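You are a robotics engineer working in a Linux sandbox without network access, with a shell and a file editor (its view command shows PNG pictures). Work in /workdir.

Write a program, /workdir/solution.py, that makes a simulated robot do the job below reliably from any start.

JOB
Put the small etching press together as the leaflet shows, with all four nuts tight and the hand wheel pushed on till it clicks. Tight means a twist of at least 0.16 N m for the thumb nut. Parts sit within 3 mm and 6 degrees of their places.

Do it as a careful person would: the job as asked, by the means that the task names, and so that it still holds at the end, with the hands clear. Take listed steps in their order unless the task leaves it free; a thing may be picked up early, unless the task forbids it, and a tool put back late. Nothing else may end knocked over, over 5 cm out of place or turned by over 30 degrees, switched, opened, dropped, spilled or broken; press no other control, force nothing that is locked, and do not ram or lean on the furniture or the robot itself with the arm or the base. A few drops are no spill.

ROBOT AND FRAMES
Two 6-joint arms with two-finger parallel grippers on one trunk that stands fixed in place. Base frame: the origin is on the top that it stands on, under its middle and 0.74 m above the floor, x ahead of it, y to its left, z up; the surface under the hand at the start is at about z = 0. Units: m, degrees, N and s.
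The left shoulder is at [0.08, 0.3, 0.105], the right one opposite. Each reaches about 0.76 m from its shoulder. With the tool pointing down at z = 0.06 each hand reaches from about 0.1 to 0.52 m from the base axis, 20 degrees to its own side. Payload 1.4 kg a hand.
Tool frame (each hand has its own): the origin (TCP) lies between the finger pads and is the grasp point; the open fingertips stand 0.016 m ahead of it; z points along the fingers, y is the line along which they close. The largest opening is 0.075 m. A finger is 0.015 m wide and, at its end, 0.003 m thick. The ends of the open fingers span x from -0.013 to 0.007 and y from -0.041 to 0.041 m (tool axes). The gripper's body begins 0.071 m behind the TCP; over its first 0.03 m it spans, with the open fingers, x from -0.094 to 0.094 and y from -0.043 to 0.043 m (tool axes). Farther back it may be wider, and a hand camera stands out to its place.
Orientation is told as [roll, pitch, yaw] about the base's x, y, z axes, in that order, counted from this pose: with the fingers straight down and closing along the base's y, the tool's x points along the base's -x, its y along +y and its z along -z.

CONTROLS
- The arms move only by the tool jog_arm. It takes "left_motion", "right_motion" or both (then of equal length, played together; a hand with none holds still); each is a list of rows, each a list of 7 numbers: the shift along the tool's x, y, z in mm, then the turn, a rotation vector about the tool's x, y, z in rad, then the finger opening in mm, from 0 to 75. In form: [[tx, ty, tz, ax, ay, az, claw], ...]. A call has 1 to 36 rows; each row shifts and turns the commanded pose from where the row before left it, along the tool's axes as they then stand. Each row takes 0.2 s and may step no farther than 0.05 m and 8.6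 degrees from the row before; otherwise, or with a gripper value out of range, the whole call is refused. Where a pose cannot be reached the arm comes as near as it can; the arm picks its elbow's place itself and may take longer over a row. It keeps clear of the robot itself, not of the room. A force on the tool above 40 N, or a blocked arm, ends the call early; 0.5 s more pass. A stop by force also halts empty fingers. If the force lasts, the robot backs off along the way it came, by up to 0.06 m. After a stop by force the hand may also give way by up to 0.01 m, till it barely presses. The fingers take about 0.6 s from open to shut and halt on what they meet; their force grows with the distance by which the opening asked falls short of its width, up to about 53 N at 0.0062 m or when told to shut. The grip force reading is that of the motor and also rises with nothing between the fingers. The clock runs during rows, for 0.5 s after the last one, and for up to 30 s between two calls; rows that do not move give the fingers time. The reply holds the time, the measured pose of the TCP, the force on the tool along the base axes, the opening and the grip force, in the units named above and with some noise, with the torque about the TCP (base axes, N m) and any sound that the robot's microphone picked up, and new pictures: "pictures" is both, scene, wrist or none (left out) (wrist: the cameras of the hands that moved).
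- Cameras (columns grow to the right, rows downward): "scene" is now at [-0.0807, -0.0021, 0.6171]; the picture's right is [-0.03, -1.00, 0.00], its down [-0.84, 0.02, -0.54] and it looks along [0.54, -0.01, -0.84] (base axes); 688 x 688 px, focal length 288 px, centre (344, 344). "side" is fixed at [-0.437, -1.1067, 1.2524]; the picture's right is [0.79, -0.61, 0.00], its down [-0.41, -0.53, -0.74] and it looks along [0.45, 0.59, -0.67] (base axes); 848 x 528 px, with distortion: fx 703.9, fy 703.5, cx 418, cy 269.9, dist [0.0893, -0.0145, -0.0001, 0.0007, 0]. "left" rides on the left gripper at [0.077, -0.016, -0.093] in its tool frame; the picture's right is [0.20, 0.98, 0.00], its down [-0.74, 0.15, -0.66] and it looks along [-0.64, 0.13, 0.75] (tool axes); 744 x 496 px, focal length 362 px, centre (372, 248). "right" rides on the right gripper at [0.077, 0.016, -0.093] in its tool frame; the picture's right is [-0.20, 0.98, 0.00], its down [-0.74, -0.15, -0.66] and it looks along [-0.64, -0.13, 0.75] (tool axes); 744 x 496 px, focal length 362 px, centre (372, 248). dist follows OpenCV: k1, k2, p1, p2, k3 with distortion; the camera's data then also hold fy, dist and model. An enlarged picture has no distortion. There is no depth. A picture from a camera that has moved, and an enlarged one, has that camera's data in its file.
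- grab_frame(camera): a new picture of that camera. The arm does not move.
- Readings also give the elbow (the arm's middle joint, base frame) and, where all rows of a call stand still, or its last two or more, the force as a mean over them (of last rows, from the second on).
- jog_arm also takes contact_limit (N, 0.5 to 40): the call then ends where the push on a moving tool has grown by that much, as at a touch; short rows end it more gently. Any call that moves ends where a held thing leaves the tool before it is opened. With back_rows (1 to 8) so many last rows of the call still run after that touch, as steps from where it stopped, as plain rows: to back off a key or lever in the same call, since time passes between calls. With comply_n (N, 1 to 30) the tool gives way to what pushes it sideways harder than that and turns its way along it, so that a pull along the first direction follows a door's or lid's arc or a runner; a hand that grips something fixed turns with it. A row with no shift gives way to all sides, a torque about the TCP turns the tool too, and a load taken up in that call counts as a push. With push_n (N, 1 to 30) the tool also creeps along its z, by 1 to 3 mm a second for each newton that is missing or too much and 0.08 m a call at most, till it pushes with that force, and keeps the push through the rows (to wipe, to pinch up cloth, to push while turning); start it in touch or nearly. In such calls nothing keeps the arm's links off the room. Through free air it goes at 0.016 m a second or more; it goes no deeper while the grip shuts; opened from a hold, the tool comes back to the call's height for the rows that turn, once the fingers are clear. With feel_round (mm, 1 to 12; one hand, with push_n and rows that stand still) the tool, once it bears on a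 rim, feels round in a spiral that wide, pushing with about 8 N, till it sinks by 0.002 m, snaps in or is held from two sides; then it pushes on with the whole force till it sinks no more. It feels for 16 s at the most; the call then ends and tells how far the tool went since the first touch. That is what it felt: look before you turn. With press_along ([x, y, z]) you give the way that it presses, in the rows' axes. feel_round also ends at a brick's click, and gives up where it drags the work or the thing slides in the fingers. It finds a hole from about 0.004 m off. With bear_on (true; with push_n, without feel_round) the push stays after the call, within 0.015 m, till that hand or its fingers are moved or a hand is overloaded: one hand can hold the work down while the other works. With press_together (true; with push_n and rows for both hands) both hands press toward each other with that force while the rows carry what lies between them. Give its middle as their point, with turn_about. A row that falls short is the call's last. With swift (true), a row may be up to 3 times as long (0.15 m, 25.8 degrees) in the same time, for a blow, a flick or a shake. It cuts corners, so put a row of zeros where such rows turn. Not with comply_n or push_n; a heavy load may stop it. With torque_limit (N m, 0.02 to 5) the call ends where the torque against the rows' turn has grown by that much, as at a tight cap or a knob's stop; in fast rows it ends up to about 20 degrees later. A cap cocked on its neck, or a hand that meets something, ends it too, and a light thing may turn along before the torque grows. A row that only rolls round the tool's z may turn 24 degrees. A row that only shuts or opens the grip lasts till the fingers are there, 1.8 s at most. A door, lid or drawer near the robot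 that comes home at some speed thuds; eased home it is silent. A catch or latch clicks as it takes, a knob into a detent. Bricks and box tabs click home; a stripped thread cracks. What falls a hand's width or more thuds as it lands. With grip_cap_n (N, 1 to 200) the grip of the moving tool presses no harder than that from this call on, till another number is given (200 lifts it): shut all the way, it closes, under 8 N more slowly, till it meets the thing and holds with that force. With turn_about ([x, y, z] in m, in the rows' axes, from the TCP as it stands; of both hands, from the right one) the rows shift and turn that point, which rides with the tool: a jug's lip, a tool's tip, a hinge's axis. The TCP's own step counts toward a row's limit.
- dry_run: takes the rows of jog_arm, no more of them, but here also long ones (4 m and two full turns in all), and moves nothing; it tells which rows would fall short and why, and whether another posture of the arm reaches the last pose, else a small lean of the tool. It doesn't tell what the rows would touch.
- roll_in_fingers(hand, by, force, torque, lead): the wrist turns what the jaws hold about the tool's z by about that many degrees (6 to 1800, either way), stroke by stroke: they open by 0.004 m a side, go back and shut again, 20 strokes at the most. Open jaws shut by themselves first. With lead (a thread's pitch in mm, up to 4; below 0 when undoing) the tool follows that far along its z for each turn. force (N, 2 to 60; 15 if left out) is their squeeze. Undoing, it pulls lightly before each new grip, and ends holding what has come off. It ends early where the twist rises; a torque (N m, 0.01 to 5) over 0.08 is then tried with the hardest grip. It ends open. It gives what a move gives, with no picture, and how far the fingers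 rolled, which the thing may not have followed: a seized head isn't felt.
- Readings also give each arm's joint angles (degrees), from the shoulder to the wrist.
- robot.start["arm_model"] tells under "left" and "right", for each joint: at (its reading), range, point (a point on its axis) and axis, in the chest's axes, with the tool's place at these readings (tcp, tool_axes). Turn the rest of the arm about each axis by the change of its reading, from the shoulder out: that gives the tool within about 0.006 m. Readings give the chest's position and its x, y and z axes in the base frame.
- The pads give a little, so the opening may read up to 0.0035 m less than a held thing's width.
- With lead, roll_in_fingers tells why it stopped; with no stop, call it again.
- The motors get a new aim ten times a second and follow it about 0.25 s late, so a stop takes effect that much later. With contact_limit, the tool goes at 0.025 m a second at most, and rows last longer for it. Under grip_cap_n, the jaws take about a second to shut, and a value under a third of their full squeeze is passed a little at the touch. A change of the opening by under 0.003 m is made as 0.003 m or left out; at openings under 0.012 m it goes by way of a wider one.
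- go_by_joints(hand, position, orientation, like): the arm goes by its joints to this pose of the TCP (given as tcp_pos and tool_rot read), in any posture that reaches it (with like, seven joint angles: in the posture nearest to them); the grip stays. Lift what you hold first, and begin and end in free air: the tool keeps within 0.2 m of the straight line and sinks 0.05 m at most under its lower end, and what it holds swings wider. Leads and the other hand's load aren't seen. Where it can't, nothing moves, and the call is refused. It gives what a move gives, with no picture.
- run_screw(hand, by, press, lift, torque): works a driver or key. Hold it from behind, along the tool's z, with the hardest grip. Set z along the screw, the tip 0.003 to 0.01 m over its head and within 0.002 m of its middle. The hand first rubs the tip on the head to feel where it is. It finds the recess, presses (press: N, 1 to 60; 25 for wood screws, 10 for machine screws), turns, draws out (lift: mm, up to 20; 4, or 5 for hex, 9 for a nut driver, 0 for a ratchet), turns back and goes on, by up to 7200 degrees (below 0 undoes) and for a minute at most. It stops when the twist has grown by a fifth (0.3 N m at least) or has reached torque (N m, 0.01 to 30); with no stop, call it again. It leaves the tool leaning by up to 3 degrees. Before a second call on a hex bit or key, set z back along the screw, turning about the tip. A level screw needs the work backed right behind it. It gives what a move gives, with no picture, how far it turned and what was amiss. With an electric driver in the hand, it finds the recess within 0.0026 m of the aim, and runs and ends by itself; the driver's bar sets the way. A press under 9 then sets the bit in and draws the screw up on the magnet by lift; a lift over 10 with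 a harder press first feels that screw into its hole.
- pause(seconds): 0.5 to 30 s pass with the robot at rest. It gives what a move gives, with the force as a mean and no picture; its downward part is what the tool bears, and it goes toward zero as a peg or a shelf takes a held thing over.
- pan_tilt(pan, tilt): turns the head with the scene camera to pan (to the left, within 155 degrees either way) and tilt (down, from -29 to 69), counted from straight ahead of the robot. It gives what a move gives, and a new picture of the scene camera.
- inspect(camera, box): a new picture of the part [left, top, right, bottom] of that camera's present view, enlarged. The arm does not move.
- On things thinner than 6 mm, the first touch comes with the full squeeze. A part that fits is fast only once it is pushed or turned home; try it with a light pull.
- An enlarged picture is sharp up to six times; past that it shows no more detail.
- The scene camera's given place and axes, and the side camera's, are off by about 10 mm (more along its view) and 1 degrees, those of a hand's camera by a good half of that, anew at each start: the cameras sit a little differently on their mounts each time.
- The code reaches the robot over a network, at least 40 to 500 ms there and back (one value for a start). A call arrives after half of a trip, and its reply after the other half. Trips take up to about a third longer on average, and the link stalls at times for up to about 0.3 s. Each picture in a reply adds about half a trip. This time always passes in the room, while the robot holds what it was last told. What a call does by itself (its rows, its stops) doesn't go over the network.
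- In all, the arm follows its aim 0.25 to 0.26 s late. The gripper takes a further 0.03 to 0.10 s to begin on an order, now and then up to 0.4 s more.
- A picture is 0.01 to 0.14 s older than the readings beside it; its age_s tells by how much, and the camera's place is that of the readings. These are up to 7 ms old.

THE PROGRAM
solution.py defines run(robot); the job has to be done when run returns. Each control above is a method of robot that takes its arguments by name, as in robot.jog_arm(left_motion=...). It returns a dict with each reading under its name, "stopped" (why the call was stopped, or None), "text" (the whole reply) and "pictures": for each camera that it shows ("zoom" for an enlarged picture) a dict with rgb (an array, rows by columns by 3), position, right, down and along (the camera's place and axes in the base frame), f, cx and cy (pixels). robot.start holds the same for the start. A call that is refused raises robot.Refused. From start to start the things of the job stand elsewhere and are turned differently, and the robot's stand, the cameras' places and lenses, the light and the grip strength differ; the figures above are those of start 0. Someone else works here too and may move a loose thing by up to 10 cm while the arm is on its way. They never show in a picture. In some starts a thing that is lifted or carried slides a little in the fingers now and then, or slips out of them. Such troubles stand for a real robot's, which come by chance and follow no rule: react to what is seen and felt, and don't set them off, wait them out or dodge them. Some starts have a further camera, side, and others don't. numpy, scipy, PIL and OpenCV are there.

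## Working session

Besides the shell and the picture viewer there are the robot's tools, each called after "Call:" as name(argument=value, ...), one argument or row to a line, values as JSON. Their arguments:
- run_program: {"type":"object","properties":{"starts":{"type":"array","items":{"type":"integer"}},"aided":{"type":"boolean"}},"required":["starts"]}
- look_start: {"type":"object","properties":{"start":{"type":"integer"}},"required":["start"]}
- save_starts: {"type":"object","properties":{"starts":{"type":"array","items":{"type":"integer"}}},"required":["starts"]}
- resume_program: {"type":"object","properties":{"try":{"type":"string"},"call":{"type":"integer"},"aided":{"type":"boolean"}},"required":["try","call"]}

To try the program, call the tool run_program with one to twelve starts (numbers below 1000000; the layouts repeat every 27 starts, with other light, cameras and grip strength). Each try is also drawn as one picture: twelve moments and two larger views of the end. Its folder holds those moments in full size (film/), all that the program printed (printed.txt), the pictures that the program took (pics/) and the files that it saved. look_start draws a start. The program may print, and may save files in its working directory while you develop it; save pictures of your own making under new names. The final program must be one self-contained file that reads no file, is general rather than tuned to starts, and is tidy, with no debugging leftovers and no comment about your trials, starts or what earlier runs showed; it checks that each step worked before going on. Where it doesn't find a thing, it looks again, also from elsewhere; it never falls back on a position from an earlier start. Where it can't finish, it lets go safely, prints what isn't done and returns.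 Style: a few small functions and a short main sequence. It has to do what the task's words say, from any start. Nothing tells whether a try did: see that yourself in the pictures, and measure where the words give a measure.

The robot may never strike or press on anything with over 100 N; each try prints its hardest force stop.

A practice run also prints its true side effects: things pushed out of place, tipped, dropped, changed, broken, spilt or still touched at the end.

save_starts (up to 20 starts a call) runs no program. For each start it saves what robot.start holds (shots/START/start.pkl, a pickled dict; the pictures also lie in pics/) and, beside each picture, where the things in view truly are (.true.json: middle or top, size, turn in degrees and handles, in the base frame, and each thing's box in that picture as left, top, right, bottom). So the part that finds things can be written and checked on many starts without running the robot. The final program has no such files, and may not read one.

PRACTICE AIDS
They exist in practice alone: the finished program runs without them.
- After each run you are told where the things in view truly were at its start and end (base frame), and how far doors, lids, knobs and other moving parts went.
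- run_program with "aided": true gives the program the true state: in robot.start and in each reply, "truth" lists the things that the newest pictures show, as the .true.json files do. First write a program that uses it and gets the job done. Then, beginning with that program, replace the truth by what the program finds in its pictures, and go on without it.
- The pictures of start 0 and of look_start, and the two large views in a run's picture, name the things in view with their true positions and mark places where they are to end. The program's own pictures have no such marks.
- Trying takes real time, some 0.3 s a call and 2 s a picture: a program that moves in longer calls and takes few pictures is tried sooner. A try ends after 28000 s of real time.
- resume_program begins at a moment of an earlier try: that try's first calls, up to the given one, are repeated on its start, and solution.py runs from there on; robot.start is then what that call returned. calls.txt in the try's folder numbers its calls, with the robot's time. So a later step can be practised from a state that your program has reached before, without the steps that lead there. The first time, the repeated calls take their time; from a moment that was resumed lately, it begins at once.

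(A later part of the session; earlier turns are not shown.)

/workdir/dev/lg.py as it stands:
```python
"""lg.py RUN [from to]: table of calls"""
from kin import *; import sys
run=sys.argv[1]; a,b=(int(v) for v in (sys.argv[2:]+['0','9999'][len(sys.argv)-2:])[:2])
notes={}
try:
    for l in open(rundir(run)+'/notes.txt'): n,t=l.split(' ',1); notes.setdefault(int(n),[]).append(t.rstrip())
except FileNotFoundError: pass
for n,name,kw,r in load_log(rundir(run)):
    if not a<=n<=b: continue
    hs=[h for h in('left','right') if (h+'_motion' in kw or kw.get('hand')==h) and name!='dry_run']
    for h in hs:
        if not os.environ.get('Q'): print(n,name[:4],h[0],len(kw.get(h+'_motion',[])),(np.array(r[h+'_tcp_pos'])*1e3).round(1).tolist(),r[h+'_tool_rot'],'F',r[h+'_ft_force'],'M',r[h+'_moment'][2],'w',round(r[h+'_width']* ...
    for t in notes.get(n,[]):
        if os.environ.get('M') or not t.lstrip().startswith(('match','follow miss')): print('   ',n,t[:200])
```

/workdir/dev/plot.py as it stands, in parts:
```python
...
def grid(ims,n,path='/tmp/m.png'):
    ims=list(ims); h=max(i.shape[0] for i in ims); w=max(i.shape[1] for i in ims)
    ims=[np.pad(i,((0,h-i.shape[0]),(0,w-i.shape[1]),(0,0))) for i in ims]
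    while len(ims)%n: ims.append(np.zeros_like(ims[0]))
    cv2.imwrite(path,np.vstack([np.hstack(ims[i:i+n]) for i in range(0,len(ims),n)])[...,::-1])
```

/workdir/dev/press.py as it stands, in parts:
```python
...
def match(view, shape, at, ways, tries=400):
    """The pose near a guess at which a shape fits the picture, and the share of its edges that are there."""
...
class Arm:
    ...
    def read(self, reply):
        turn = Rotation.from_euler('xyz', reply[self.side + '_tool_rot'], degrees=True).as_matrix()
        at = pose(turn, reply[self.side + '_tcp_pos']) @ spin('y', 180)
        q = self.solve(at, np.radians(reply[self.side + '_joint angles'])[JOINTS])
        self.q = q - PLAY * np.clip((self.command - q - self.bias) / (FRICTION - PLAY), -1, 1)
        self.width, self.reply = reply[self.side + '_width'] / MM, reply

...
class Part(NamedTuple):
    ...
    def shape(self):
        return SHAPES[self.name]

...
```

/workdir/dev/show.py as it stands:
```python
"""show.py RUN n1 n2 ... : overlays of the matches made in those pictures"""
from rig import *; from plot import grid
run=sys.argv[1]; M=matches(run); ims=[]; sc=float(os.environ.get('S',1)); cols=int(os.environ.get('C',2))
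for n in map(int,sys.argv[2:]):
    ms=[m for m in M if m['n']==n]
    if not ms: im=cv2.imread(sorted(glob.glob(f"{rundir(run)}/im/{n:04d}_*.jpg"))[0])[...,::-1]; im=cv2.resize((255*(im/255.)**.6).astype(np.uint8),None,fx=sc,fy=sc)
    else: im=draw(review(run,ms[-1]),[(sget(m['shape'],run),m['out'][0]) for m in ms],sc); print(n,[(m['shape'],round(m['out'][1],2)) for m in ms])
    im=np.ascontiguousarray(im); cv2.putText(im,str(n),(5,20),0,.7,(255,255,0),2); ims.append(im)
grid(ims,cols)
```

View /tmp/m.png

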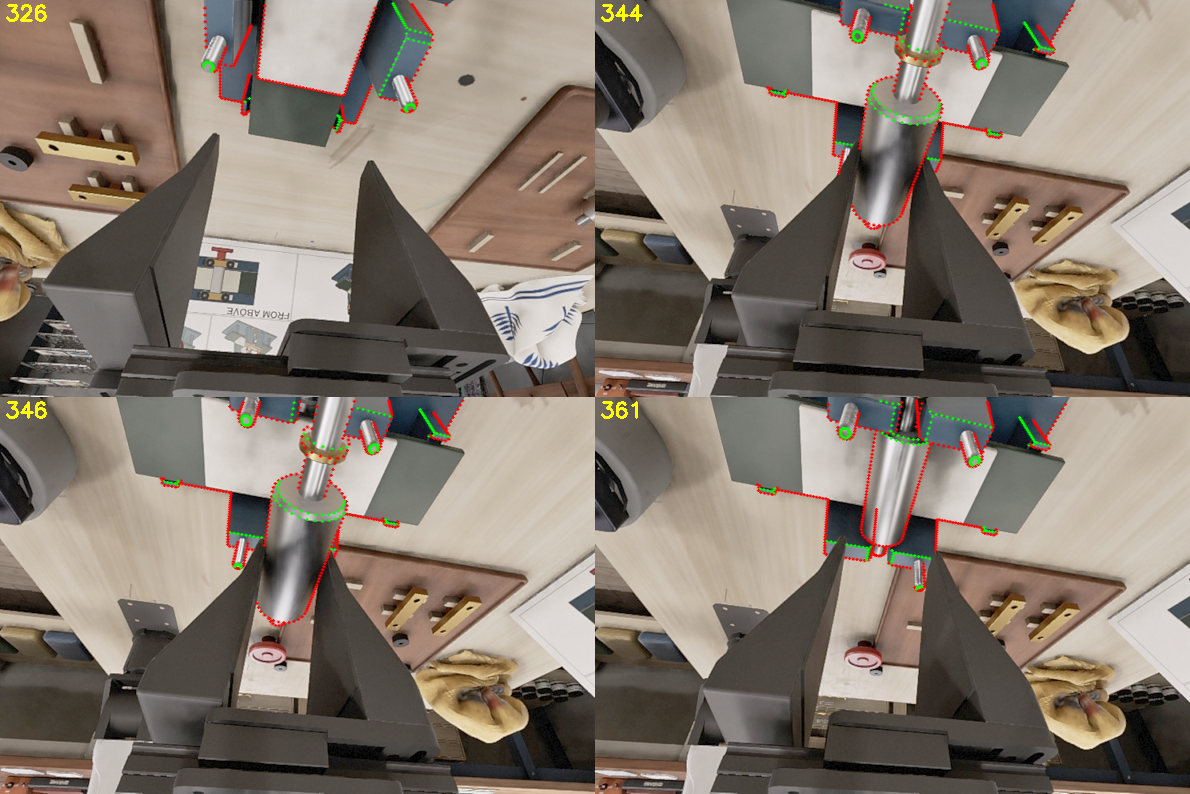

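```bash
cd /workdir/dev && cat crop.py | head -20; python3 - <<'E'
import cv2,glob,numpy as np
from plot import grid
ims=[]
for n in (368,401,430,472,568,685,710,739,770,824):
    f=sorted(glob.glob(f'/workdir/runs/052_start176/im/{n:04d}_*.jpg'))
    if not f: print('no',n); continue
    im=cv2.imread(f[0])[...,::-1]; h,w=im.shape[:2]
    c=im[int(h*.42):int(h*.85),int(w*.25):int(w*.55)]
    c=np.ascontiguousarray(cv2.resize(c,None,fx=1.2*688/w,fy=1.2*688/w)); cv2.putText(c,str(n),(5,20),0,.7,(255,0,0),2); ims.append(c)
print(im.shape); grid(ims,5)
E
```

```text
"""crop.py RUN x0 y0 x1 y1 n... : enlarged crops with overlays"""
from rig import *; from plot import grid
run=sys.argv[1]; x0,y0,x1,y1=map(int,sys.argv[2:6]); M=matches(run); ims=[]; sc=int(os.environ.get('S',3))
for n in map(int,sys.argv[6:]):
    ms=[m for m in M if m['n']==n]
    if not ms or os.environ.get('RAW'): im=cv2.imread(sorted(glob.glob(f"{rundir(run)}/im/{n:04d}_*.jpg"))[0])[...,::-1]; im=cv2.resize((255*(im/255.)**.6).astype(np.uint8),None,fx=sc,fy=sc,interpolation=cv2.INTER_CUBIC)
    else: im=draw(review(run,ms[0]),[(sget(m['shape'],run),m['out'][0]) for m in ms[:1]],sc)
    im=np.ascontiguousarray(im[y0*sc:y1*sc,x0*sc:x1*sc]); cv2.putText(im,str(n),(5,20),0,.7,(255,255,0),2); ims.append(im)
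grid(ims,int(os.environ.get('C',3)))
(688, 688, 3)
```

View /tmp/m.png

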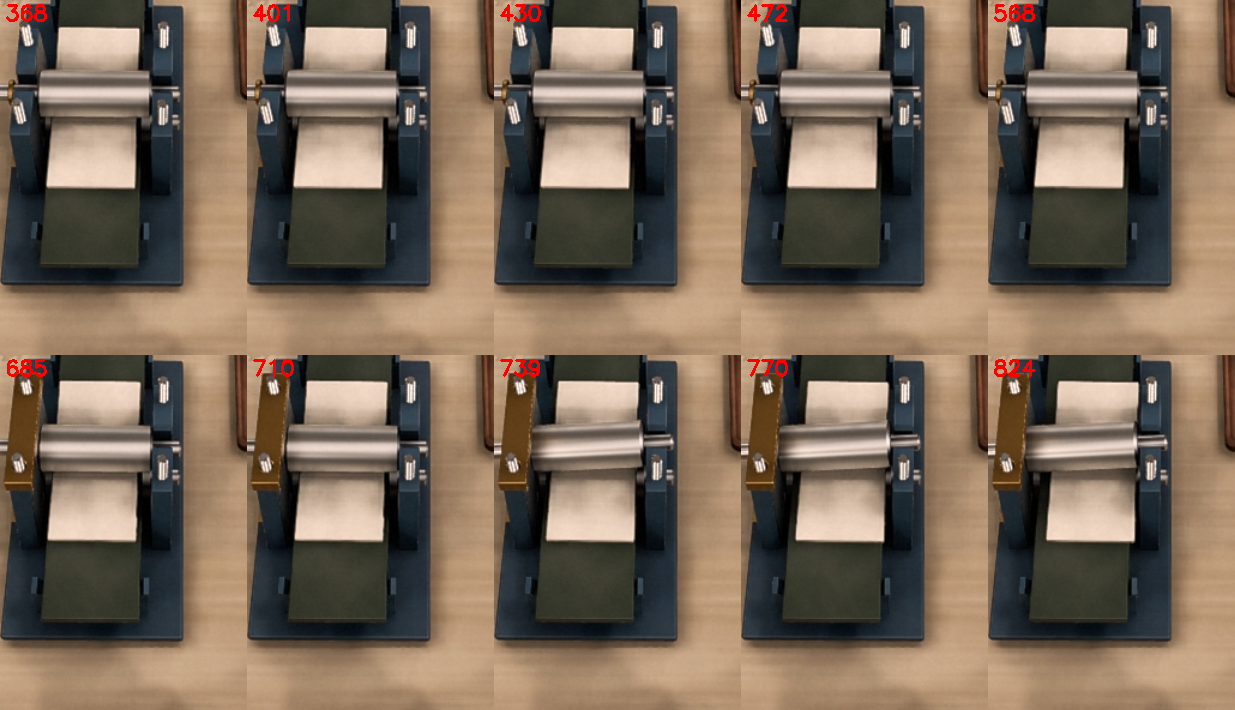

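```bash
cd /workdir/dev && J=1 python3 lg.py 52.176 443 458 | cut -c1-175;  J=1 python3 lg.py 52.176 485 495 | cut -c1-175; J=1 python3 lg.py 52.176 533 555 | cut -c1-175; J=1 python3 lg.py 52.176 654 671 | cut -c1-175
```

```text
    443 TONGUE 0.59
    443 SIZE bearing bar [310.4 -93.9 8.8 | -138.7 111.5 -1.7] tilt 178 slant 134
444 jog_ r 4 [319.8, -101.5, 83.5] [11.1, 37.4, -67.4] F [-1.4, 1.7, 2.6] M -0.06 w 26.9 0 ('q', [12.5, 6.9, 122.0, 44.8, 51.6, 85.8])  
445 jog_ r 4 [318.6, -102.0, 46.7] [10.9, 37.4, -67.5] F [-0.7, 1.2, 3.6] M -0.05 w 26.9 0 ('q', [12.5, 11.0, 126.7, 36.2, 51.7, 85.8])  
    446 STEER [1.2 -1.5 8.7 | 0.7 0.4 -0.2]
447 jog_ r 9 [320.1, -99.5, 38.4] [10.3, 36.8, -67.8] F [0.4, -2.5, 4.1] M 0.08 w 26.9 0 ('q', [13.1, 12.5, 126.7, 34.8, 52.4, 86.4])  
    448 STEER [1.5 0.2 0.2 | 1.4 -0.2 -0.4]
449 jog_ r 10 [319.6, -98.5, 39.4] [10.8, 37.3, -67.2] F [-0.2, -1.4, 2.4] M 0.09 w 26.9 0 ('q', [13.1, 12.5, 126.7, 34.7, 51.9, 86.1])  
    450 STEER [0.3 -0.1 1.4 | 2.2 0.4 -0.1]
451 jog_ r 11 [319.8, -98.5, 37.2] [8.3, 37.5, -68.3] F [0.8, -2.0, 4.0] M 0.07 w 26.9 0 ('q', [13.1, 14.2, 125.0, 36.9, 51.9, 85.6])  
    452 STEER [0.7 -0.3 -0.4 | 1.4 0.3 0.2]
453 jog_ r 8 [320.6, -96.6, 28.5] [8.7, 38.5, -68.0] F [1.1, -3.3, 8.3] M 0.05 w 26.9 0 ('q', [13.1, 15.9, 125.9, 34.2, 50.9, 85.6])  
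454 jog_ r 7 [321.0, -92.6, 27.7] [9.5, 40.6, -67.4] F [0.2, -2.7, 11.0] M 0.11 w 26.9 0 ('q', [13.1, 16.9, 126.2, 32.5, 48.7, 85.6])  
    454 GRASP bearing bar [-5.7 2.6 8.8 | 1.8 3.5 0.3]
455 jog_ r 1 [320.1, -92.3, 27.7] [9.1, 40.9, -67.8] F [0.9, -2.9, 10.8] M 0.08 w 14.8 60 ('q', [13.2, 16.9, 126.5, 32.4, 48.4, 85.9])  
456 jog_ r 6 [320.9, -93.5, 55.0] [8.4, 40.5, -68.3] F [0.5, -0.5, -5.9] M 0.04 w 14.8 60 ('q', [13.1, 13.3, 123.2, 39.8, 48.9, 85.9])  
    457 HELD [-10.8 -0.2 3.7 | 1.3 -4.3 1.6]
458 jog_ r 7 [321.6, -93.5, 117.9] [9.6, 40.3, -67.5] F [0.3, -0.4, -1.1] M 0.01 w 0.0 46 ('q', [13.0, 6.9, 115.1, 53.5, 49.0, 85.8]) stopped in row 5 (right hand): the held t
    458 TROUBLE the right arm was stopped (stopped in row 5 (right hand): the held thing left the tool; the commanded pose is now the measured one)
    485 SIZE bearing bar [323.6 -89.2 7.8 | -58.4 -80.3 83.3] tilt 88 slant 148
486 jog_ r 5 [334.0, -97.6, 78.5] [4.9, 37.2, -65.8] F [-3.2, 0.8, 2.6] M -0.09 w 26.9 0 ('q', [13.0, 16.7, 110.3, 55.2, 52.6, 79.8])  
487 jog_ r 4 [336.0, -96.8, 43.6] [4.7, 37.2, -66.1] F [-0.6, -0.1, 4.2] M 0.08 w 26.9 0 ('q', [13.1, 20.7, 113.9, 47.8, 52.6, 80.0])  
    488 STEER [2.4 -0.8 6.2 | -0.6 0.3 0.0]
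489 jog_ r 9 [335.7, -92.1, 38.5] [5.9, 37.1, -65.2] F [0.2, -1.4, 3.2] M 0.05 w 26.9 0 ('q', [13.9, 20.8, 115.1, 45.0, 52.5, 80.8])  
    490 STEER [0.4 1.1 1.2 | 0.4 0.3 -0.2]
491 jog_ r 9 [334.0, -88.8, 30.4] [6.7, 37.8, -64.2] F [0.3, 0.9, 10.2] M -0.18 w 26.9 0 ('q', [14.3, 21.8, 116.3, 42.3, 51.7, 80.7])  
492 jog_ r 8 [335.4, -86.4, 28.6] [8.4, 38.6, -63.2] F [-1.5, -0.3, 12.9] M -0.27 w 26.9 0 ('q', [14.3, 22.0, 117.1, 40.2, 50.6, 80.7])  
    492 GRASP bearing bar [-7.0 2.6 9.5 | 2.1 2.1 0.5]
493 jog_ r 1 [335.7, -85.8, 28.4] [8.8, 38.8, -62.8] F [-1.2, -1.1, 11.6] M 0.16 w 18.3 60 ('q', [14.3, 22.2, 117.2, 39.8, 50.3, 80.5])  
494 jog_ r 6 [337.0, -86.8, 55.2] [8.4, 38.5, -63.1] F [-0.7, 0.0, -5.8] M 0.02 w 18.3 60 ('q', [14.2, 19.2, 113.9, 46.4, 50.8, 80.4])  
    495 HELD [-12.0 -0.6 2.3 | 2.3 -3.3 2.0]
    533 PUT [280.2 200.0 37.0 | -127.3 0.0 127.3]
534 jog_ l 6 [180.1, -101.5, 131.8] [-6.9, 50.4, 172.8] F [1.2, 0.3, -5.1] M -0.08 w 18.3 60 ('q', [95.2, 33.7, 81.1, 73.5, 140.3, -84.9])  
535 jog_ l 36 [229.6, 180.9, 90.8] [-13.4, 26.3, 11.8] F [6.7, -1.6, -1.0] M -0.16 w 18.3 60 ('q', [12.3, 9.0, 113.1, 76.8, 67.2, 23.3])  
536 jog_ l 16 [275.3, 209.3, 145.9] [3.3, 53.0, 92.7] F [5.7, 1.9, -1.7] M -0.11 w 18.3 60 ('q', [-17.5, 0.4, 124.4, 78.6, 40.9, 62.7])  
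537 jog_ l 6 [277.7, 209.6, 70.3] [4.9, 53.6, 94.8] F [0.0, -0.5, 2.3] M -0.12 w 18.3 60 ('q', [-17.7, 10.3, 133.9, 59.6, 40.3, 63.5])  
538 jog_ l 8 [277.5, 207.9, 59.3] [3.8, 54.0, 93.6] F [-0.8, 1.9, 3.2] M 0.0 w 18.3 60 ('q', [-17.4, 12.3, 135.1, 56.3, 39.8, 63.1])  
    538 LOWER [-0.1 -0.4 8.0 | 0.0 -0.1 0.3]
539 jog_ l 8 [277.9, 208.1, 57.1] [4.3, 54.1, 94.0] F [-1.2, 1.2, 14.3] M -0.2 w 18.3 60 ('q', [-17.4, 12.9, 135.1, 55.9, 39.8, 63.1])  
    539 LOWER [-0.4 -0.0 6.1 | 0.2 -0.3 0.2]
540 jog_ l 2 [277.7, 208.4, 57.5] [4.7, 54.1, 94.5] F [-0.9, -0.1, 2.0] M -0.09 w 18.3 60 ('q', [-17.5, 12.8, 135.1, 56.2, 39.8, 63.1])  
541 jog_ l 2 [277.7, 208.5, 57.6] [4.7, 54.1, 94.5] F [-0.3, -0.1, 0.4] M 0.02 w 18.3 60 ('q', [-17.5, 12.8, 135.1, 56.2, 39.8, 63.1])  
542 jog_ l 1 [277.6, 208.7, 57.8] [4.6, 54.1, 94.4] F [-0.7, 0.1, 0.3] M -0.01 w 28.5 0 ('q', [-17.5, 12.8, 135.1, 56.2, 39.8, 63.1])  
543 jog_ l 7 [278.4, 208.3, 109.4] [4.3, 54.1, 94.2] F [-0.3, -0.6, -4.9] M 0.02 w 28.5 0 ('q', [-17.5, 5.0, 129.6, 69.2, 39.8, 63.3])  
544 jog_ l 1 [278.0, 207.9, 109.8] [4.5, 54.1, 94.3] F [0.8, 1.5, -5.1] M 0.0 w 28.5 0 ('q', [-17.4, 4.9, 129.6, 69.4, 39.8, 63.3])  
546 jog_ l 4 [278.7, 208.7, 147.3] [4.3, 54.1, 94.3] F [0.5, -1.4, -4.3] M 0.02 w 28.5 0 ('q', [-17.5, 1.0, 124.2, 78.5, 39.7, 63.4])  
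547 go_b l 0 [278.2, 208.5, 147.7] [4.8, 54.1, 94.7] F [0.4, -1.4, -4.9] M -0.02 w 28.5 0 ('q', [-17.5, 1.0, 124.2, 78.8, 39.7, 63.4])  
548 jog_ l 30 [244.9, 202.6, 134.9] [2.0, -49.6, -2.4] F [2.2, -1.5, 4.7] M -0.04 w 28.5 0 ('q', [48.8, -43.8, 138.6, 47.5, 125.1, 35.0])  
549 jog_ l 4 [244.8, 204.1, 105.8] [1.8, -49.1, -2.4] F [-1.5, -3.3, 4.8] M 0.12 w 28.5 0 ('q', [47.8, -44.8, 145.3, 41.7, 124.1, 34.3])  
    550 SIZE bearing bar [266.0 221.9 10.5 | -8.3 114.0 -115.8] tilt 88 slant 46
552 jog_ l 4 [245.5, 202.6, 129.6] [3.0, -48.4, -3.6] F [-0.9, 3.3, -4.5] M 0.04 w 28.5 0 ('q', [48.0, -42.9, 139.0, 47.0, 124.0, 34.0])  
553 jog_ l 6 [237.2, 219.1, 134.9] [1.0, -43.5, 14.5] F [-2.1, 1.7, -4.9] M -0.1 w 28.5 0 ('q', [46.8, -36.3, 131.9, 60.8, 127.7, 53.5])  
554 jog_ l 6 [234.3, 220.9, 70.7] [0.6, -43.3, 15.5] F [-0.8, -0.3, 3.4] M -0.1 w 28.5 0 ('q', [47.0, -37.1, 146.7, 47.5, 127.8, 54.8])  
    555 TROUBLE the bearing bar is not where it was
    654 SIZE bearing bar [285.6 256.9 17.4 | -66.1 -84.5 76.3] tilt 96 slant 148
655 jog_ l 5 [274.7, 249.1, 89.4] [4.0, 38.9, -72.7] F [-4.1, 6.5, 0.4] M -0.13 w 28.1 0 ('q', [37.3, 20.8, 105.8, 84.7, 114.8, -29.7])  
656 jog_ l 4 [272.1, 251.2, 54.1] [3.6, 39.6, -72.9] F [-0.1, 0.4, 3.1] M -0.09 w 28.1 0 ('q', [37.3, 24.3, 110.2, 77.5, 114.9, -29.6])  
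    657 STEER [-2.7 -2.8 7.7 | -1.1 0.8 -0.0]
658 jog_ l 9 [276.7, 251.0, 46.6] [5.4, 39.2, -72.0] F [1.8, 1.2, 4.2] M 0.0 w 28.1 0 ('q', [37.2, 24.9, 110.8, 75.2, 115.8, -29.5])  
    659 STEER [-1.6 0.9 1.9 | -0.3 0.4 -0.5]
660 jog_ l 10 [276.2, 249.9, 44.8] [5.2, 38.6, -71.8] F [1.5, -0.4, 1.4] M -0.07 w 28.1 0 ('q', [37.2, 25.0, 110.8, 74.8, 115.3, -29.4])  
    661 STEER [-0.4 0.2 0.2 | -1.1 0.2 0.2]
662 jog_ l 9 [277.2, 252.0, 31.5] [5.1, 38.6, -71.6] F [-1.5, -3.1, 7.3] M 0.17 w 28.1 0 ('q', [36.6, 26.6, 112.1, 71.9, 115.4, -29.7])  
663 jog_ l 5 [277.2, 251.9, 31.4] [5.1, 38.6, -71.6] F [-0.8, -1.7, 8.7] M 0.18 w 28.1 0 ('q', [36.6, 26.6, 112.1, 71.9, 115.4, -29.7])  
    663 GRASP bearing bar [-1.5 -0.2 5.0 | -1.0 0.2 0.2]
664 jog_ l 1 [276.9, 253.1, 30.5] [5.0, 39.1, -71.8] F [-0.5, -3.5, 6.3] M 0.14 w 18.3 60 ('q', [36.6, 26.9, 112.2, 71.8, 115.7, -29.7])  
665 jog_ l 5 [274.2, 248.3, 58.0] [4.9, 37.7, -71.5] F [0.7, 2.4, -5.0] M -0.11 w 18.3 60 ('q', [37.2, 22.9, 109.8, 77.3, 114.5, -29.3])  
    666 HELD [-2.9 0.6 2.0 | -0.6 -1.7 -1.7]
    670 PUT [331.2 179.9 37.0 | -127.3 0.0 127.3]
671 jog_ l 7 [272.8, 251.2, 120.9] [8.7, 33.5, -72.3] F [0.6, -0.1, -0.9] M -0.01 w 0.0 44 ('q', [38.0, 11.8, 106.2, 85.8, 115.6, -31.5]) stopped in row 5 (left hand): the hel
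    671 TROUBLE the left arm was stopped (stopped in row 5 (left hand): the held thing left the tool; the commanded pose is now the measured one)
```

```bash
cd /workdir/dev && S=0.6 C=3 python3 show.py 52.176 416 452 457 490 495 550 555 661 666 2>&1 | tail -9
```

```text
416 [('bearing bar', np.float64(0.44))]
452 [('bearing bar', np.float64(0.99))]
457 [('bearing bar', np.float64(0.95))]
490 [('bearing bar', np.float64(0.72))]
495 [('bearing bar', np.float64(0.83))]
550 [('bearing bar', np.float64(0.16)), ('bearing bar', np.float64(0.29)), ('bearing bar', np.float64(0.74)), ('bearing bar', np.float64(0.52)), ('bearing bar', np.float64(0.22)), ('bearing bar', np.float64(0.0)), ('bearing bar', np.float64(0.54)), ('bearing bar', np.float64(0.45)), ('bearing bar', np.float64(0.54)), ('bearing bar', np.float64(0.6)), ('bearing bar', np.float64(0.27)), ('bearing bar', np.float64(0.66)), ('bearing bar', np.float64(0.82))]
555 [('bearing bar', np.float64(0.34)), ('bearing bar', np.float64(0.3)), ('bearing bar', np.float64(0.29)), ('bearing bar', np.float64(0.55)), ('bearing bar', np.float64(0.19)), ('bearing bar', np.float64(0.68)), ('bearing bar', np.float64(0.64)), ('bearing bar', np.float64(0.58)), ('bearing bar', np.float64(0.45)), ('bearing bar', np.float64(0.37)), ('bearing bar', np.float64(0.32)), ('bearing bar', np.float64(0.36)), ('bearing bar', np.float64(0.11))]
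661 [('bearing bar', np.float64(0.88))]
666 [('bearing bar', np.float64(0.88))]
```

View /tmp/m.png

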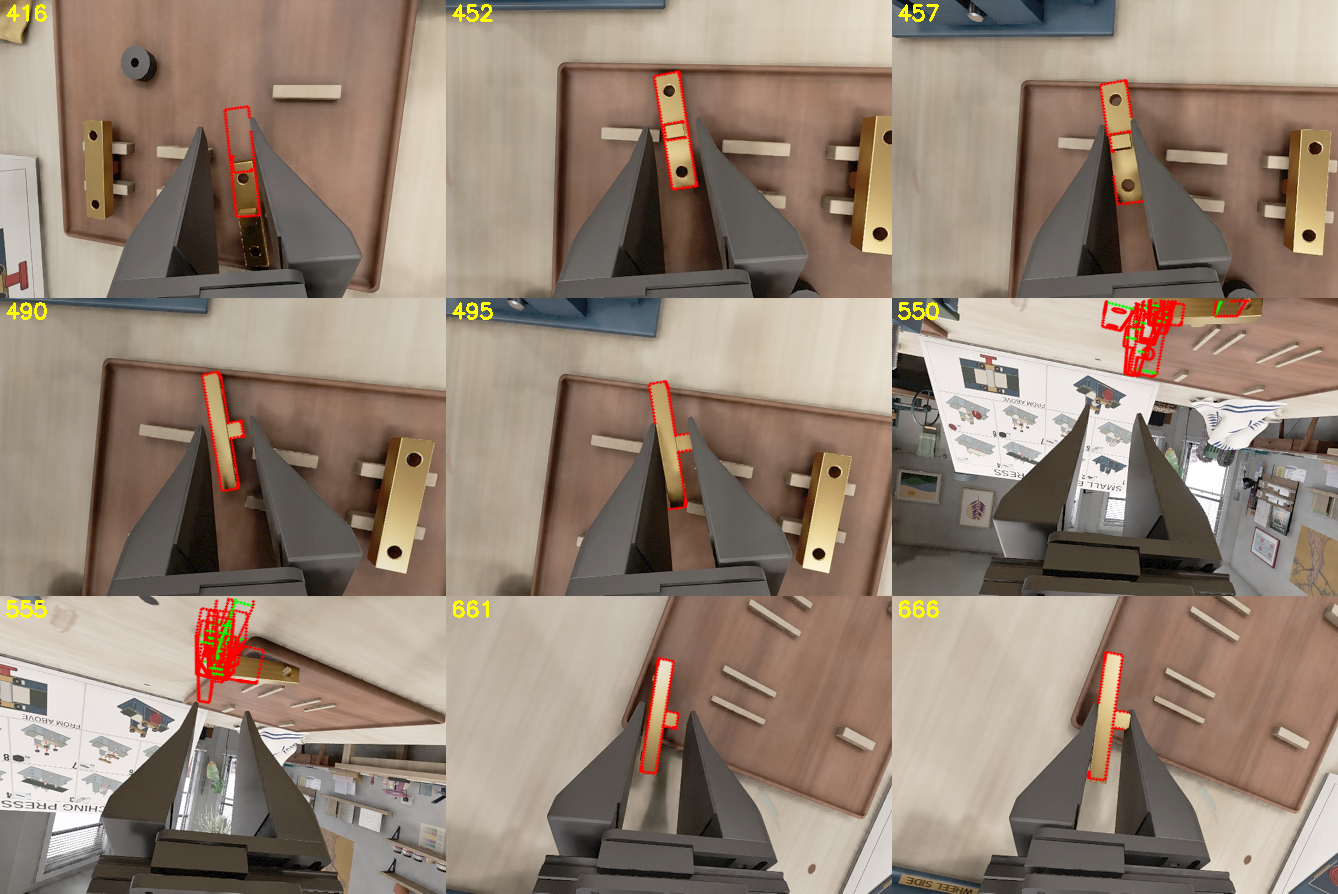

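```bash
cd /workdir/dev && for s in 163 169 173 177 185; do echo == $s; grep -B2 -A0 "TROUBLE" ../runs/052_start$s/notes.txt | cut -c1-130 | grep -v "^--"; grep "BED" ../runs/052_start$s/notes.txt | cut -c1-150; done; python3 - <<'E'
import glob,re,collections,numpy as np
H=collections.defaultdict(list)
for d in sorted(glob.glob('/workdir/runs/0[345]*/notes.txt')):
    r=int(d.split('/')[-2][:3])
    if r not in (37,41,43,47,52): continue
    L=open(d).read().splitlines()
    for i,l in enumerate(L):
        m=re.match(r'\s*(\d+) GRASP (.*) \[(.*)\|',l)
        if m:
            z=float(m[3].split()[2]); slip=any('left the tool' in x for x in L[i+1:i+4])
            H[m[2]].append((z,slip,d.split('/')[-2],m[1]))
for k,v in H.items():
    z=np.array([a[0] for a in v]); print(k,len(v),np.percentile(z,[5,50,90,97,100]).round(1),'high',[(a[0],a[2][-3:],a[3]) for a in v if a[0]>3.8])
E
```

```text
== 163
195 BED ('[-1.8 0.5 -0.0 | -0.0 0.0 0.0]', 0.98)
913 BED ('[-1.8 0.6 -0.0 | -0.0 0.0 -0.1]', 0.98) ('[1.3 0.5 0.0 | -0.0 0.0 -0.2]', 1.0)
== 169
307 HELD [1.0 -0.0 -0.0 | -1.9 0.4 0.2]
308    follow miss [0.6 -0.3 -4.5 | 0.1 -0.5 0.0] dq [-0.07 -0.66  2.03 -1.88 -0.01 -0.09] bias [0. 0. 0. 0. 0. 0.]
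308 TROUBLE the right arm was stopped (stopped in row 6 (right hand): the held thing left the tool; the commanded pose is now the 
202 BED ('[-0.1 0.0 0.0 | -0.0 0.0 -0.1]', 0.98)
965 BED ('[-0.5 -0.1 -0.0 | -0.0 0.0 -0.0]', 1.0) ('[-1.3 0.1 -0.0 | 0.0 -0.0 -0.1]', 0.78)
== 173
920 HELD [0.1 -0.1 -0.4 | -0.2 -0.5 -0.2]
921    follow miss [2.4 2.3 -3.9 | -0.4 0.5 -0.1] dq [-0.53  1.2   0.25 -0.81 -0.24 -0.39] bias [0. 0. 0. 0. 0. 0.]
921 TROUBLE the right arm was stopped (stopped in row 6 (right hand): the held thing left the tool; the commanded pose is now the 
197 BED ('[-1.4 -0.6 0.0 | 0.0 0.0 -0.2]', 1.0)
1055 BED ('[-1.1 -0.4 0.0 | -0.0 -0.0 -0.0]', 1.0) ('[1.0 0.8 0.0 | 0.0 -0.0 -0.1]', 1.0)
== 177
289 match shape7 0.70 moved [-0.4 -0.2 -0.6 | 0.1 0.2 0.2]
289 LOW bed plate [0.9 1.1 -0.8 | -0.5 -0.2 0.1]
289 TROUBLE the bed plate does not go in
589 STEER [-1.7 -0.2 -0.7 | 0.3 0.8 -0.4]
590    follow miss [-1.3 -0.5 0.3 | 0.0 0.2 0.1] dq [ 0.15 -0.02 -0.02  0.22 -0.08  0.23] bias [0. 0. 0. 0. 0. 0.]
590 TROUBLE the left arm was stopped (stopped in row 1 (left hand): the held thing left the tool; the commanded pose is now the me
1117    follow miss [1.4 1.9 3.3 | 0.4 -0.5 0.1] dq [-0.1  -0.19 -0.4   0.08  0.27 -0.07] bias [ 0.3  1.   0.6 -0.8 -0.  -0.1]
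1118 match thumb nut 0.41 moved [0.9 -0.7 1.7 | -0.4 -1.4 0.4]
1118 TROUBLE the thumb nut is not where it was
402 BED ('[-0.8 0.4 -0.0 | 0.0 -0.0 0.3]', 1.0)
1496 BED ('[-0.3 -0.4 0.0 | 0.0 -0.0 0.1]', 0.98) ('[0.6 -1.7 0.0 | 0.0 -0.0 -0.1]', 0.98)
== 185
783    follow miss [-0.6 -0.7 0.2 | 0.0 0.3 -0.3] dq [-0.12  0.16 -0.28  0.4  -0.02  0.19] bias [ 0.1  0.1 -0.1 -0.2  0.1  0.2]
784 match thumb nut 0.13 moved [14.6 -2.9 0.1 | -0.4 0.2 -0.2]
784 TROUBLE the thumb nut is not where it was
275 BED ('[0.3 0.7 0.0 | -0.0 -0.0 0.2]', 0.98)
1051 BED ('[-0.1 0.8 0.0 | -0.0 0.0 -0.1]', 1.0) ('[0.5 -0.3 0.0 | -0.0 -0.0 -0.3]', 0.86)
lower roller 31 [-0.7  0.4  0.9  1.   1.2] high []
bed plate 33 [-1.3  0.4  1.3  1.9  4.5] high [(4.5, '177', '331')]
felt 37 [-2.4  0.1  1.6  3.6  3.8] high []
top roller 29 [-1.   0.1  0.8  0.9  0.9] high []
bearing bar 77 [-1.2  0.2  3.   4.8  9.5] high [(4.4, '135', '351'), (4.0, '155', '319'), (8.8, '176', '454'), (9.5, '176', '492'), (5.0, '176', '663')]
thumb nut 144 [-1.3  0.2  0.9  1.6  5.9] high [(5.9, '177', '1222')]
hand wheel 61 [-1.3  0.   1.5  3.2  5.9] high [(3.9, '135', '1059'), (5.9, '163', '838')]
```

```bash
cd /workdir/dev && Q=1 python3 lg.py 52.177 180 405 | grep -v "STEER\|LOWER" | cut -c1-130; Q=1 python3 lg.py 52.177 560 640 | grep -v "LOWER" | cut -c1-130;  Q=1 python3 lg.py 52.177 1105 1250 | grep -v "STEER\|LOWER\|TWIST\|NUT" | cut -c1-130
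```

```text
    182 LOW bed plate [2.9 0.8 -1.3 | 0.1 0.0 0.2]
    197 LOW bed plate [2.3 0.2 -1.1 | 0.2 -0.1 0.1]
    208 LOW bed plate [1.5 0.3 -1.3 | -0.1 -0.4 0.2]
    219 LOW bed plate [1.9 0.5 -1.3 | 0.2 -0.2 -0.0]
    228 LOW bed plate [1.6 0.4 -1.4 | 0.1 -0.2 0.0]
    256 LOW bed plate [1.6 0.8 -1.3 | 0.0 -0.1 0.0]
    263 LOW bed plate [1.6 0.8 -1.3 | 0.1 -0.1 0.1]
    282 LOW bed plate [1.1 1.0 -1.3 | 0.0 -0.1 -0.0]
    289 LOW bed plate [0.9 1.1 -0.8 | -0.5 -0.2 0.1]
    289 TROUBLE the bed plate does not go in
    304 SURVEY [262.6 115.8 0.0 | 0.0 0.0 1.3] [-6.6 9.3 0.0 | 0.0 0.0 0.0] 2 {'felt': [[192.0, -38.0]], 'hand wheel': [[84.0, -53
    306 PUT [300.0 280.0 0.0 | 0.0 0.0 0.0]
    322 SIZE bed plate [298.3 280.8 -0.9 | 0.5 0.7 -0.3] tilt 1 slant 0
    331 GRASP bed plate [-1.1 0.3 4.5 | 0.3 -0.1 -0.1]
    334 HELD [-0.9 0.3 4.7 | 0.2 0.5 -0.1]
    346 LOW bed plate [-1.6 1.0 -1.2 | 0.1 -0.1 -0.2]
    357 LOW bed plate [0.4 1.0 -1.4 | 0.0 -0.1 -0.0]
    362 SEAT bed plate [0.2 0.8 -1.9 | -0.1 -0.1 -0.0] 0.99 [] []
    362 STATE mount2 705.0
    369 SIZE felt [192.9 -39.3 15.5 | -0.3 0.2 91.2] tilt 0 slant 0
    375 GRASP felt [-1.7 -1.3 -2.4 | 0.1 0.1 -0.0]
    378 HELD [-2.5 0.7 -1.5 | -0.0 -0.5 0.7]
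    392 LOW felt [0.1 0.2 3.0 | 0.2 -0.1 -0.1]
    402 BED ('[-0.8 0.4 -0.0 | 0.0 -0.0 0.3]', 1.0)
    403 SEAT felt [-0.3 -0.3 -1.3 | -0.1 -0.2 -0.2] 1.0 [] []
    403 STATE mount3 777.2
    564 SIZE thumb nut [262.1 -80.8 7.3 | -1.4 -0.8 44.8] tilt 2 slant 0
    567 STEER [-4.2 1.0 -1.7 | 0.3 0.7 0.1]
    569 STEER [0.7 1.7 2.6 | 0.1 -0.7 -0.0]
    571 STEER [0.1 0.8 4.8 | -0.1 -0.7 -0.0]
    573 STEER [-1.2 0.9 1.1 | -0.0 0.1 -0.0]
    575 STEER [-2.6 -0.6 0.3 | 0.1 0.3 0.0]
    579 GRASP thumb nut [6.9 -1.1 2.0 | 0.0 -1.0 -0.2]
    582 HELD [6.7 0.1 1.8 | -0.0 0.8 -0.1]
    585 STEER [1.0 1.2 -2.5 | -0.4 -0.5 0.6]
    587 STEER [0.0 0.2 4.9 | 0.1 -0.4 0.2]
    589 STEER [-1.7 -0.2 -0.7 | 0.3 0.8 -0.4]
    590 TROUBLE the left arm was stopped (stopped in row 1 (left hand): the held thing left the tool; the commanded pose is now th
    605 SURVEY [261.7 117.2 0.0 | 0.0 0.0 1.2] [-7.4 10.9 0.0 | 0.0 0.0 0.0] 2 {'hand wheel': [[83.0, -52.0]], 'thumb nut': [[371.
    610 SIZE thumb nut [383.7 -253.3 -1.5 | -0.2 1.1 19.9] tilt 1 slant 0
    613 STEER [-2.7 -0.9 6.4 | 0.1 0.7 0.1]
    615 STEER [0.0 -0.2 0.4 | -0.3 0.4 -0.0]
    616 GRASP thumb nut [0.6 0.3 -0.1 | -0.4 0.2 0.0]
    619 HELD [-0.0 0.0 -0.3 | -0.3 -0.3 0.0]
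    623 PUT [274.0 -86.3 0.0 | 0.0 0.0 45.0]
    1105 SIZE thumb nut [503.9 317.2 17.7 | -22.0 -23.8 0.5] tilt 32 slant 0
    1118 TROUBLE the thumb nut is not where it was
    1132 SURVEY [262.5 115.4 0.0 | 0.0 0.0 0.3] [-6.5 9.0 0.0 | 0.0 0.0 0.0] 2 {'hand wheel': [[84.0, -53.0]]}
    1138 SURVEY [262.5 115.4 0.0 | 0.0 0.0 0.3] [-6.6 9.0 0.0 | 0.0 0.0 0.0] 2 {'hand wheel': [[84.0, -53.0]]}
    1144 SURVEY [262.5 115.4 0.0 | 0.0 0.0 0.3] [-6.6 9.0 0.0 | 0.0 0.0 0.0] 2 {'hand wheel': [[84.0, -53.0]]}
    1150 SURVEY [262.5 115.4 0.0 | 0.0 0.0 0.3] [-6.5 9.1 0.0 | 0.0 0.0 0.0] 2 {'hand wheel': [[84.0, -53.0]]}
    1213 SIZE thumb nut [106.2 430.5 -1.9 | 0.1 0.8 -0.0] tilt 1 slant 30
    1222 GRASP thumb nut [-0.9 0.6 5.9 | 0.6 1.2 -0.3]
    1225 HELD [-4.2 0.2 3.3 | 0.6 -3.0 0.0]
    1227 PUT [290.0 300.0 0.0 | 0.0 0.0 30.0]
    1245 SIZE thumb nut [289.1 300.3 -3.2 | -0.3 0.2 29.8] tilt 0 slant 0
```

```bash
cd /workdir/dev && cat p_7nut.py p_8wheel.py; cat bar2.py; cat rig.py | head -70
```

```text
# ---------------------------------------------------------------- the thumb nuts

SNUG = .38  # N m as read, of which about .1 is the wrist's friction


def stroke_poses(arm, part, height):
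    """Tool poses round a nut at this height over its seat: clockwise as far as the wrist rolls, and bearing down."""
    stud = upright(arm.frame, arm.frame[2, 3]) @ part.seat
    out = stud[:2, 3] - arm.points[0, :2]
    middle = np.arctan2(out[1], out[0]) / DEG - yaw_of(stud)
    helix = np.linspace((108, max(height, 0)), (-108, max(height - .004, 0)), 30)
    return [stud @ pinch(0, 0, .0065 + z, middle + turn) for turn, z in helix]


def twist_on(arm):
    """Turn on in small steps; tells whether the twist stays at a tight nut's."""
    twists = [0]
    while len(twists) < (16 if max(twists) > .2 else 7) and abs(arm.q[5]) < 113 * DEG and min(twists[-2:]) < SNUG:
        arm.send([arm.solve(arm.chain(arm.command)[0] @ spin('z', 2), arm.command)])
        twists.append(arm.reply[arm.side + '_moment'][2])
    note('TWIST', twists, round(arm.width, 1), round(arm.q[5] / DEG, 1))
    arm.relax()
    return min(twists[-2:]) >= SNUG


def stroke(arm, part, height):
    """Take a new grip on a nut and turn it; tells whether it came tight."""
    poses = stroke_poses(arm, part, height)
    back = [arm.joints(pose(at[:3, :3], poses[0][:3, 3])) for at in poses]
    arm.follow(back[np.argmin([abs(q[5] - arm.q[5]) for q in back])::-1])
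    arm.approach(poses[0])
    arm.grip(0)
    try:
        with contextlib.suppress(Trouble):
            arm.follow([arm.joints(at) for at in poses[1:]], False, torque_limit=.18 if height < .0025 else .35)
        return holds(arm, part) and bool(arm.reply['stopped']) and twist_on(arm)
    finally:
        arm.grip(36)


def tighten(job, arm, part):
    """Turn a nut down its stud, stroke by stroke, till it bears on the bar and is tight."""
    arm.relax()
    arm.grip(36)
    arm.held, tight = np.eye(4), False
    for _ in range(22):
        arm.reset()
        at, score = see_seat(job, arm, part)
        miss = gap(part.seat, at)
        note('NUT', fmt(miss), round(score, 2), tight)
        if score < .5 or norm(miss[:2]) > 3 * MM:
            raise Trouble('the thumb nut is not on its stud')
        if tight and miss[2] < 2 * MM:
            return
        tight = stroke(arm, part, miss[2])
    raise Trouble('a thumb nut does not get tight')


# ---------------------------------------------------------------- the hand wheel

def back_up(job):
    """Set the right hand's fingertips against the far cheek."""
    def look():
        return job.see_frame(arm, arm.view()) @ shift(y=-.008) @ touch
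    arm, touch = job.right, pinch(0, -.0505, .056, 90, 55)
    arm.grip(36)
    arm.held = np.eye(4)
    arm.travel(job.frame_for(arm) @ shift(y=-.03) @ touch, HIGH)
    arm.steer(look, 3 * MM, 3)
    arm.line(arm.frame @ shift(y=.002) @ touch, .003, False)


def press_together(job, rest, forces):
    """Both hands push along the shaft with these forces, each joint led as far as its softness asks."""
    rows = {}
    for arm, q, sign in zip(job.arms, rest, (-1, 1)):
        give = arm.chain(q + arm.errors[:6])[1][:3].T @ job.frame[:3, 1] * sign / STIFFNESS
        rows[arm.side + '_motion'], steps = arm.rows([q + give * force for force in forces])
        arm.command = steps[-1]
    reply = job.robot.jog_arm(**rows)
    for arm in job.arms:
        arm.read(reply)
    return reply


def push_home(job):
    """Push the wheel harder and harder against the other hand, till it clicks."""
    back_up(job)
    rest = [arm.q for arm in job.arms]
    for force in range(3, 46, 3):
        reply = press_together(job, rest, np.linspace(force - 3, force, 5)[1:])
        clicked = any(sound in reply.get('heard', '') for sound in ('snap', 'click'))
        stopped = reply['stopped'] or 'out of reach' in reply['text']
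        note('PUSH', force, reply['left_ft_force'], reply['right_ft_force'], reply.get('heard'))
        if clicked or stopped:
            break
    if stopped:
        for arm in job.arms:
            arm.lose_track()
    else:
        press_together(job, rest, np.linspace(force, 0, force // 2 + 2)[1:])
    if clicked:
        job.left.relax()
        job.left.grip(WHEEL.width + 12)
    job.right.line(shift(*job.frame[:3, 1] * -.03) @ job.right.pose, free=False)
    job.right.park()
    if not clicked:
        raise Trouble('the hand wheel does not click')


"""dev: lays a bar down in odd ways, then lets the program set it upright"""
import sys; sys.path.insert(0,'/workdir/dev')
from rig import *; from bar1 import revive; from flip1 import state
def right_it(job):
    part=job.todo[0]; arm=getattr(job,part.side); still=holds(arm,part)
    if still or fetch(job,arm,part): regrip(job,arm,part,still)
    print('  held',fmt(gap(inv(part.grip),arm.held)),'call',job.robot.n); job.tried=[]
def dump(job,arm,part,x,y,z,roll,pitch):
    goals=sorted((flat(x,y,z,t)@spin('YX',(pitch,roll)) for t in range(0,360,30)),key=lambda g:arm.strain(g@inv(arm.held)))
    goal=next(g for g in goals if gets_at(job,arm,g@inv(arm.held)))
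    job.use(arm).travel(goal@inv(arm.held),HIGH); arm.grip(40); arm.rise()
def run(robot):
    robot=hook(robot); job=load(robot,'49.151','dumped0'); job.todo[0]=part=BARS[1]; arm=job.right
    for k,how in enumerate([None,(.31,-.27,.035,48,0),(.38,-.17,.04,-48,10),(.39,-.03,.045,15,25),(.3,-.27,.03,0,20)]):
        try:
            if how: dump(job,arm,part,*how); survey(job)
            print(how,'noted',[(a[:3,3]*1e3).round().tolist()+[round(yaw_of(a))] for a in job.loose[part.name]],'call',robot.n); job.tried=[]
            persist(right_it,job)
        except Trouble as e: print('FAILED',e); break
    persist(clear_hands,job)
"""dev wrapper: logging, overlays of matches, state snapshots"""
import sys, os, pickle, time, glob, importlib.util, shutil
import numpy as np, cv2
from kin import Log, load_log, rundir
if os.getcwd().startswith('/workdir/runs/'):
    shutil.copy('/workdir/dev/press.py','press.py'); sys.path.insert(0,os.getcwd())
import press as P
from press import *
NAME={id(v):k for k,v in SHAPES.items()}
def draw(view,items,scale=2,crop=None):
    im=cv2.resize((255*(view.rgb/255.)**.6).astype(np.uint8),None,fx=scale,fy=scale,interpolation=cv2.INTER_CUBIC); U=[]
    for sh,M in items:
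        E,u,n,w=view.outline(sh,M); U.append(u)
        for p,r in zip(u,w): cv2.circle(im,tuple(int(v) for v in ((p+.5)*scale-.5)*16),14,(255,0,0) if r>.5 else (0,255,0),-1,cv2.LINE_AA,4)
    if crop is not None and sum(map(len,U)):
        U=np.vstack(U)*scale; a=np.maximum(U.min(0)-crop,0).astype(int); b=(U.max(0)+crop).astype(int); im=im[a[1]:b[1],a[0]:b[0]]
    return im
SEEN={}
def sname(sh):
    if id(sh) in NAME: return NAME[id(sh)]
    if id(sh) not in SEEN:
        SEEN[id(sh)]=(f'shape{len(SEEN)}',sh); os.makedirs('shapes',exist_ok=True)
        pickle.dump(sh,open(f'shapes/{SEEN[id(sh)][0]}.pkl','wb'))
    return SEEN[id(sh)][0]
def sget(n,run): return SHAPES[n] if n in SHAPES else pickle.load(open(f'{rundir(run)}/shapes/{n}.pkl','rb'))
def hook(robot,verbose=True):
    robot=Log(robot); raw=P.match; f=open('matches.pkl','wb'); init=P.View.__init__
    def vinit(self,picture,*a,**k): init(self,picture,*a,**k); self.n=robot.n
    def match(view,shape,at,ways,tries=400):
        out=raw(view,shape,at,ways,tries)
        pickle.dump(dict(n=view.n,f=view.f,centre=view.centre,pose=view.pose,bl=[(sname(s),p) for s,p in view.blockers],shape=sname(shape),at=at,ways=ways,tries=tries,out=out),f); f.flush()
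        if verbose: note(f'match {sname(shape)} {out[1]:.2f} moved {fmt(gap(at,out[0]))}')
        return out
    follow=P.Arm.follow
    def fol(self,path,*a,**k):
        try: follow(self,path,*a,**k)
        finally: note('   follow miss',fmt(gap(self.place(path[-1]),self.pose)),'dq',np.degrees(self.q-path[-1]).round(2),'bias',np.degrees(self.bias).round(1))
    P.Arm.follow=fol
    P.match=match; P.View.__init__=vinit; P.robot_log=robot; P.note=note; P.fmt=fmt; P.tr=tr
    return robot
def note(*a):
    with open('notes.txt','a') as f: print(P.robot_log.n,*a,file=f)
def truth_survey(job,noise=.008):
    """stand-in for the scene survey"""
    th={}; rng=np.random.default_rng(1)
    for t in job.robot.start['truth']: th[t['name'],tuple(t['centre'])]=t
    job.trays=[]; job.loose={}
    for t in th.values():
        x,y,z=t['centre']; x,y=np.array([x,y])+rng.normal(size=2)*noise; n=t['name'].replace(' pad',''); yaw=t.get('yaw',0)
        if n=='press frame': job.frame=flat(x,y,0,yaw+180)
        elif 'tray' in n: job.trays.append(flat(x,y,0,yaw))
        elif n in SHAPES:
            z={'lower roller':z,'top roller':z,'bed plate':z-.003,'felt':z-.002,'bearing bar':z,'thumb nut':z-.007,'hand wheel':z-.0145}[n]
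            job.loose.setdefault(n,[]).append(flat(x+.01*(n=='top roller'),y,z,yaw+180))
def matches(run):
    out=[]
    with open(rundir(run)+'/matches.pkl','rb') as f:
        while True:
            try: out.append(pickle.load(f))
            except EOFError: return out
def review(run,m):
    files=sorted(glob.glob(f"{rundir(run)}/im/{m['n']:04d}_*.jpg"))
    return View(dict(rgb=cv2.imread(files[0])[...,::-1].copy(),f=m['f'],cx=m['centre'][0]+.5,cy=m['centre'][1]+.5),m['pose'],[(sget(n,run),p) for n,p in m['bl']])
class Pick(pickle.Pickler):
    def persistent_id(s,o): return 'robot' if isinstance(o,Log) else 'S'+NAME[id(o)] if id(o) in NAME else None
def save(job,tag):
    with open(f'state_{tag}.pkl','wb') as f: Pick(f).dump(job)
    print(f'== {tag}: call {job.robot.n} clock {max(a.reply["clock"] for a in job.arms)}')
def load(robot,run,tag):
    class Un(pickle.Unpickler):
```

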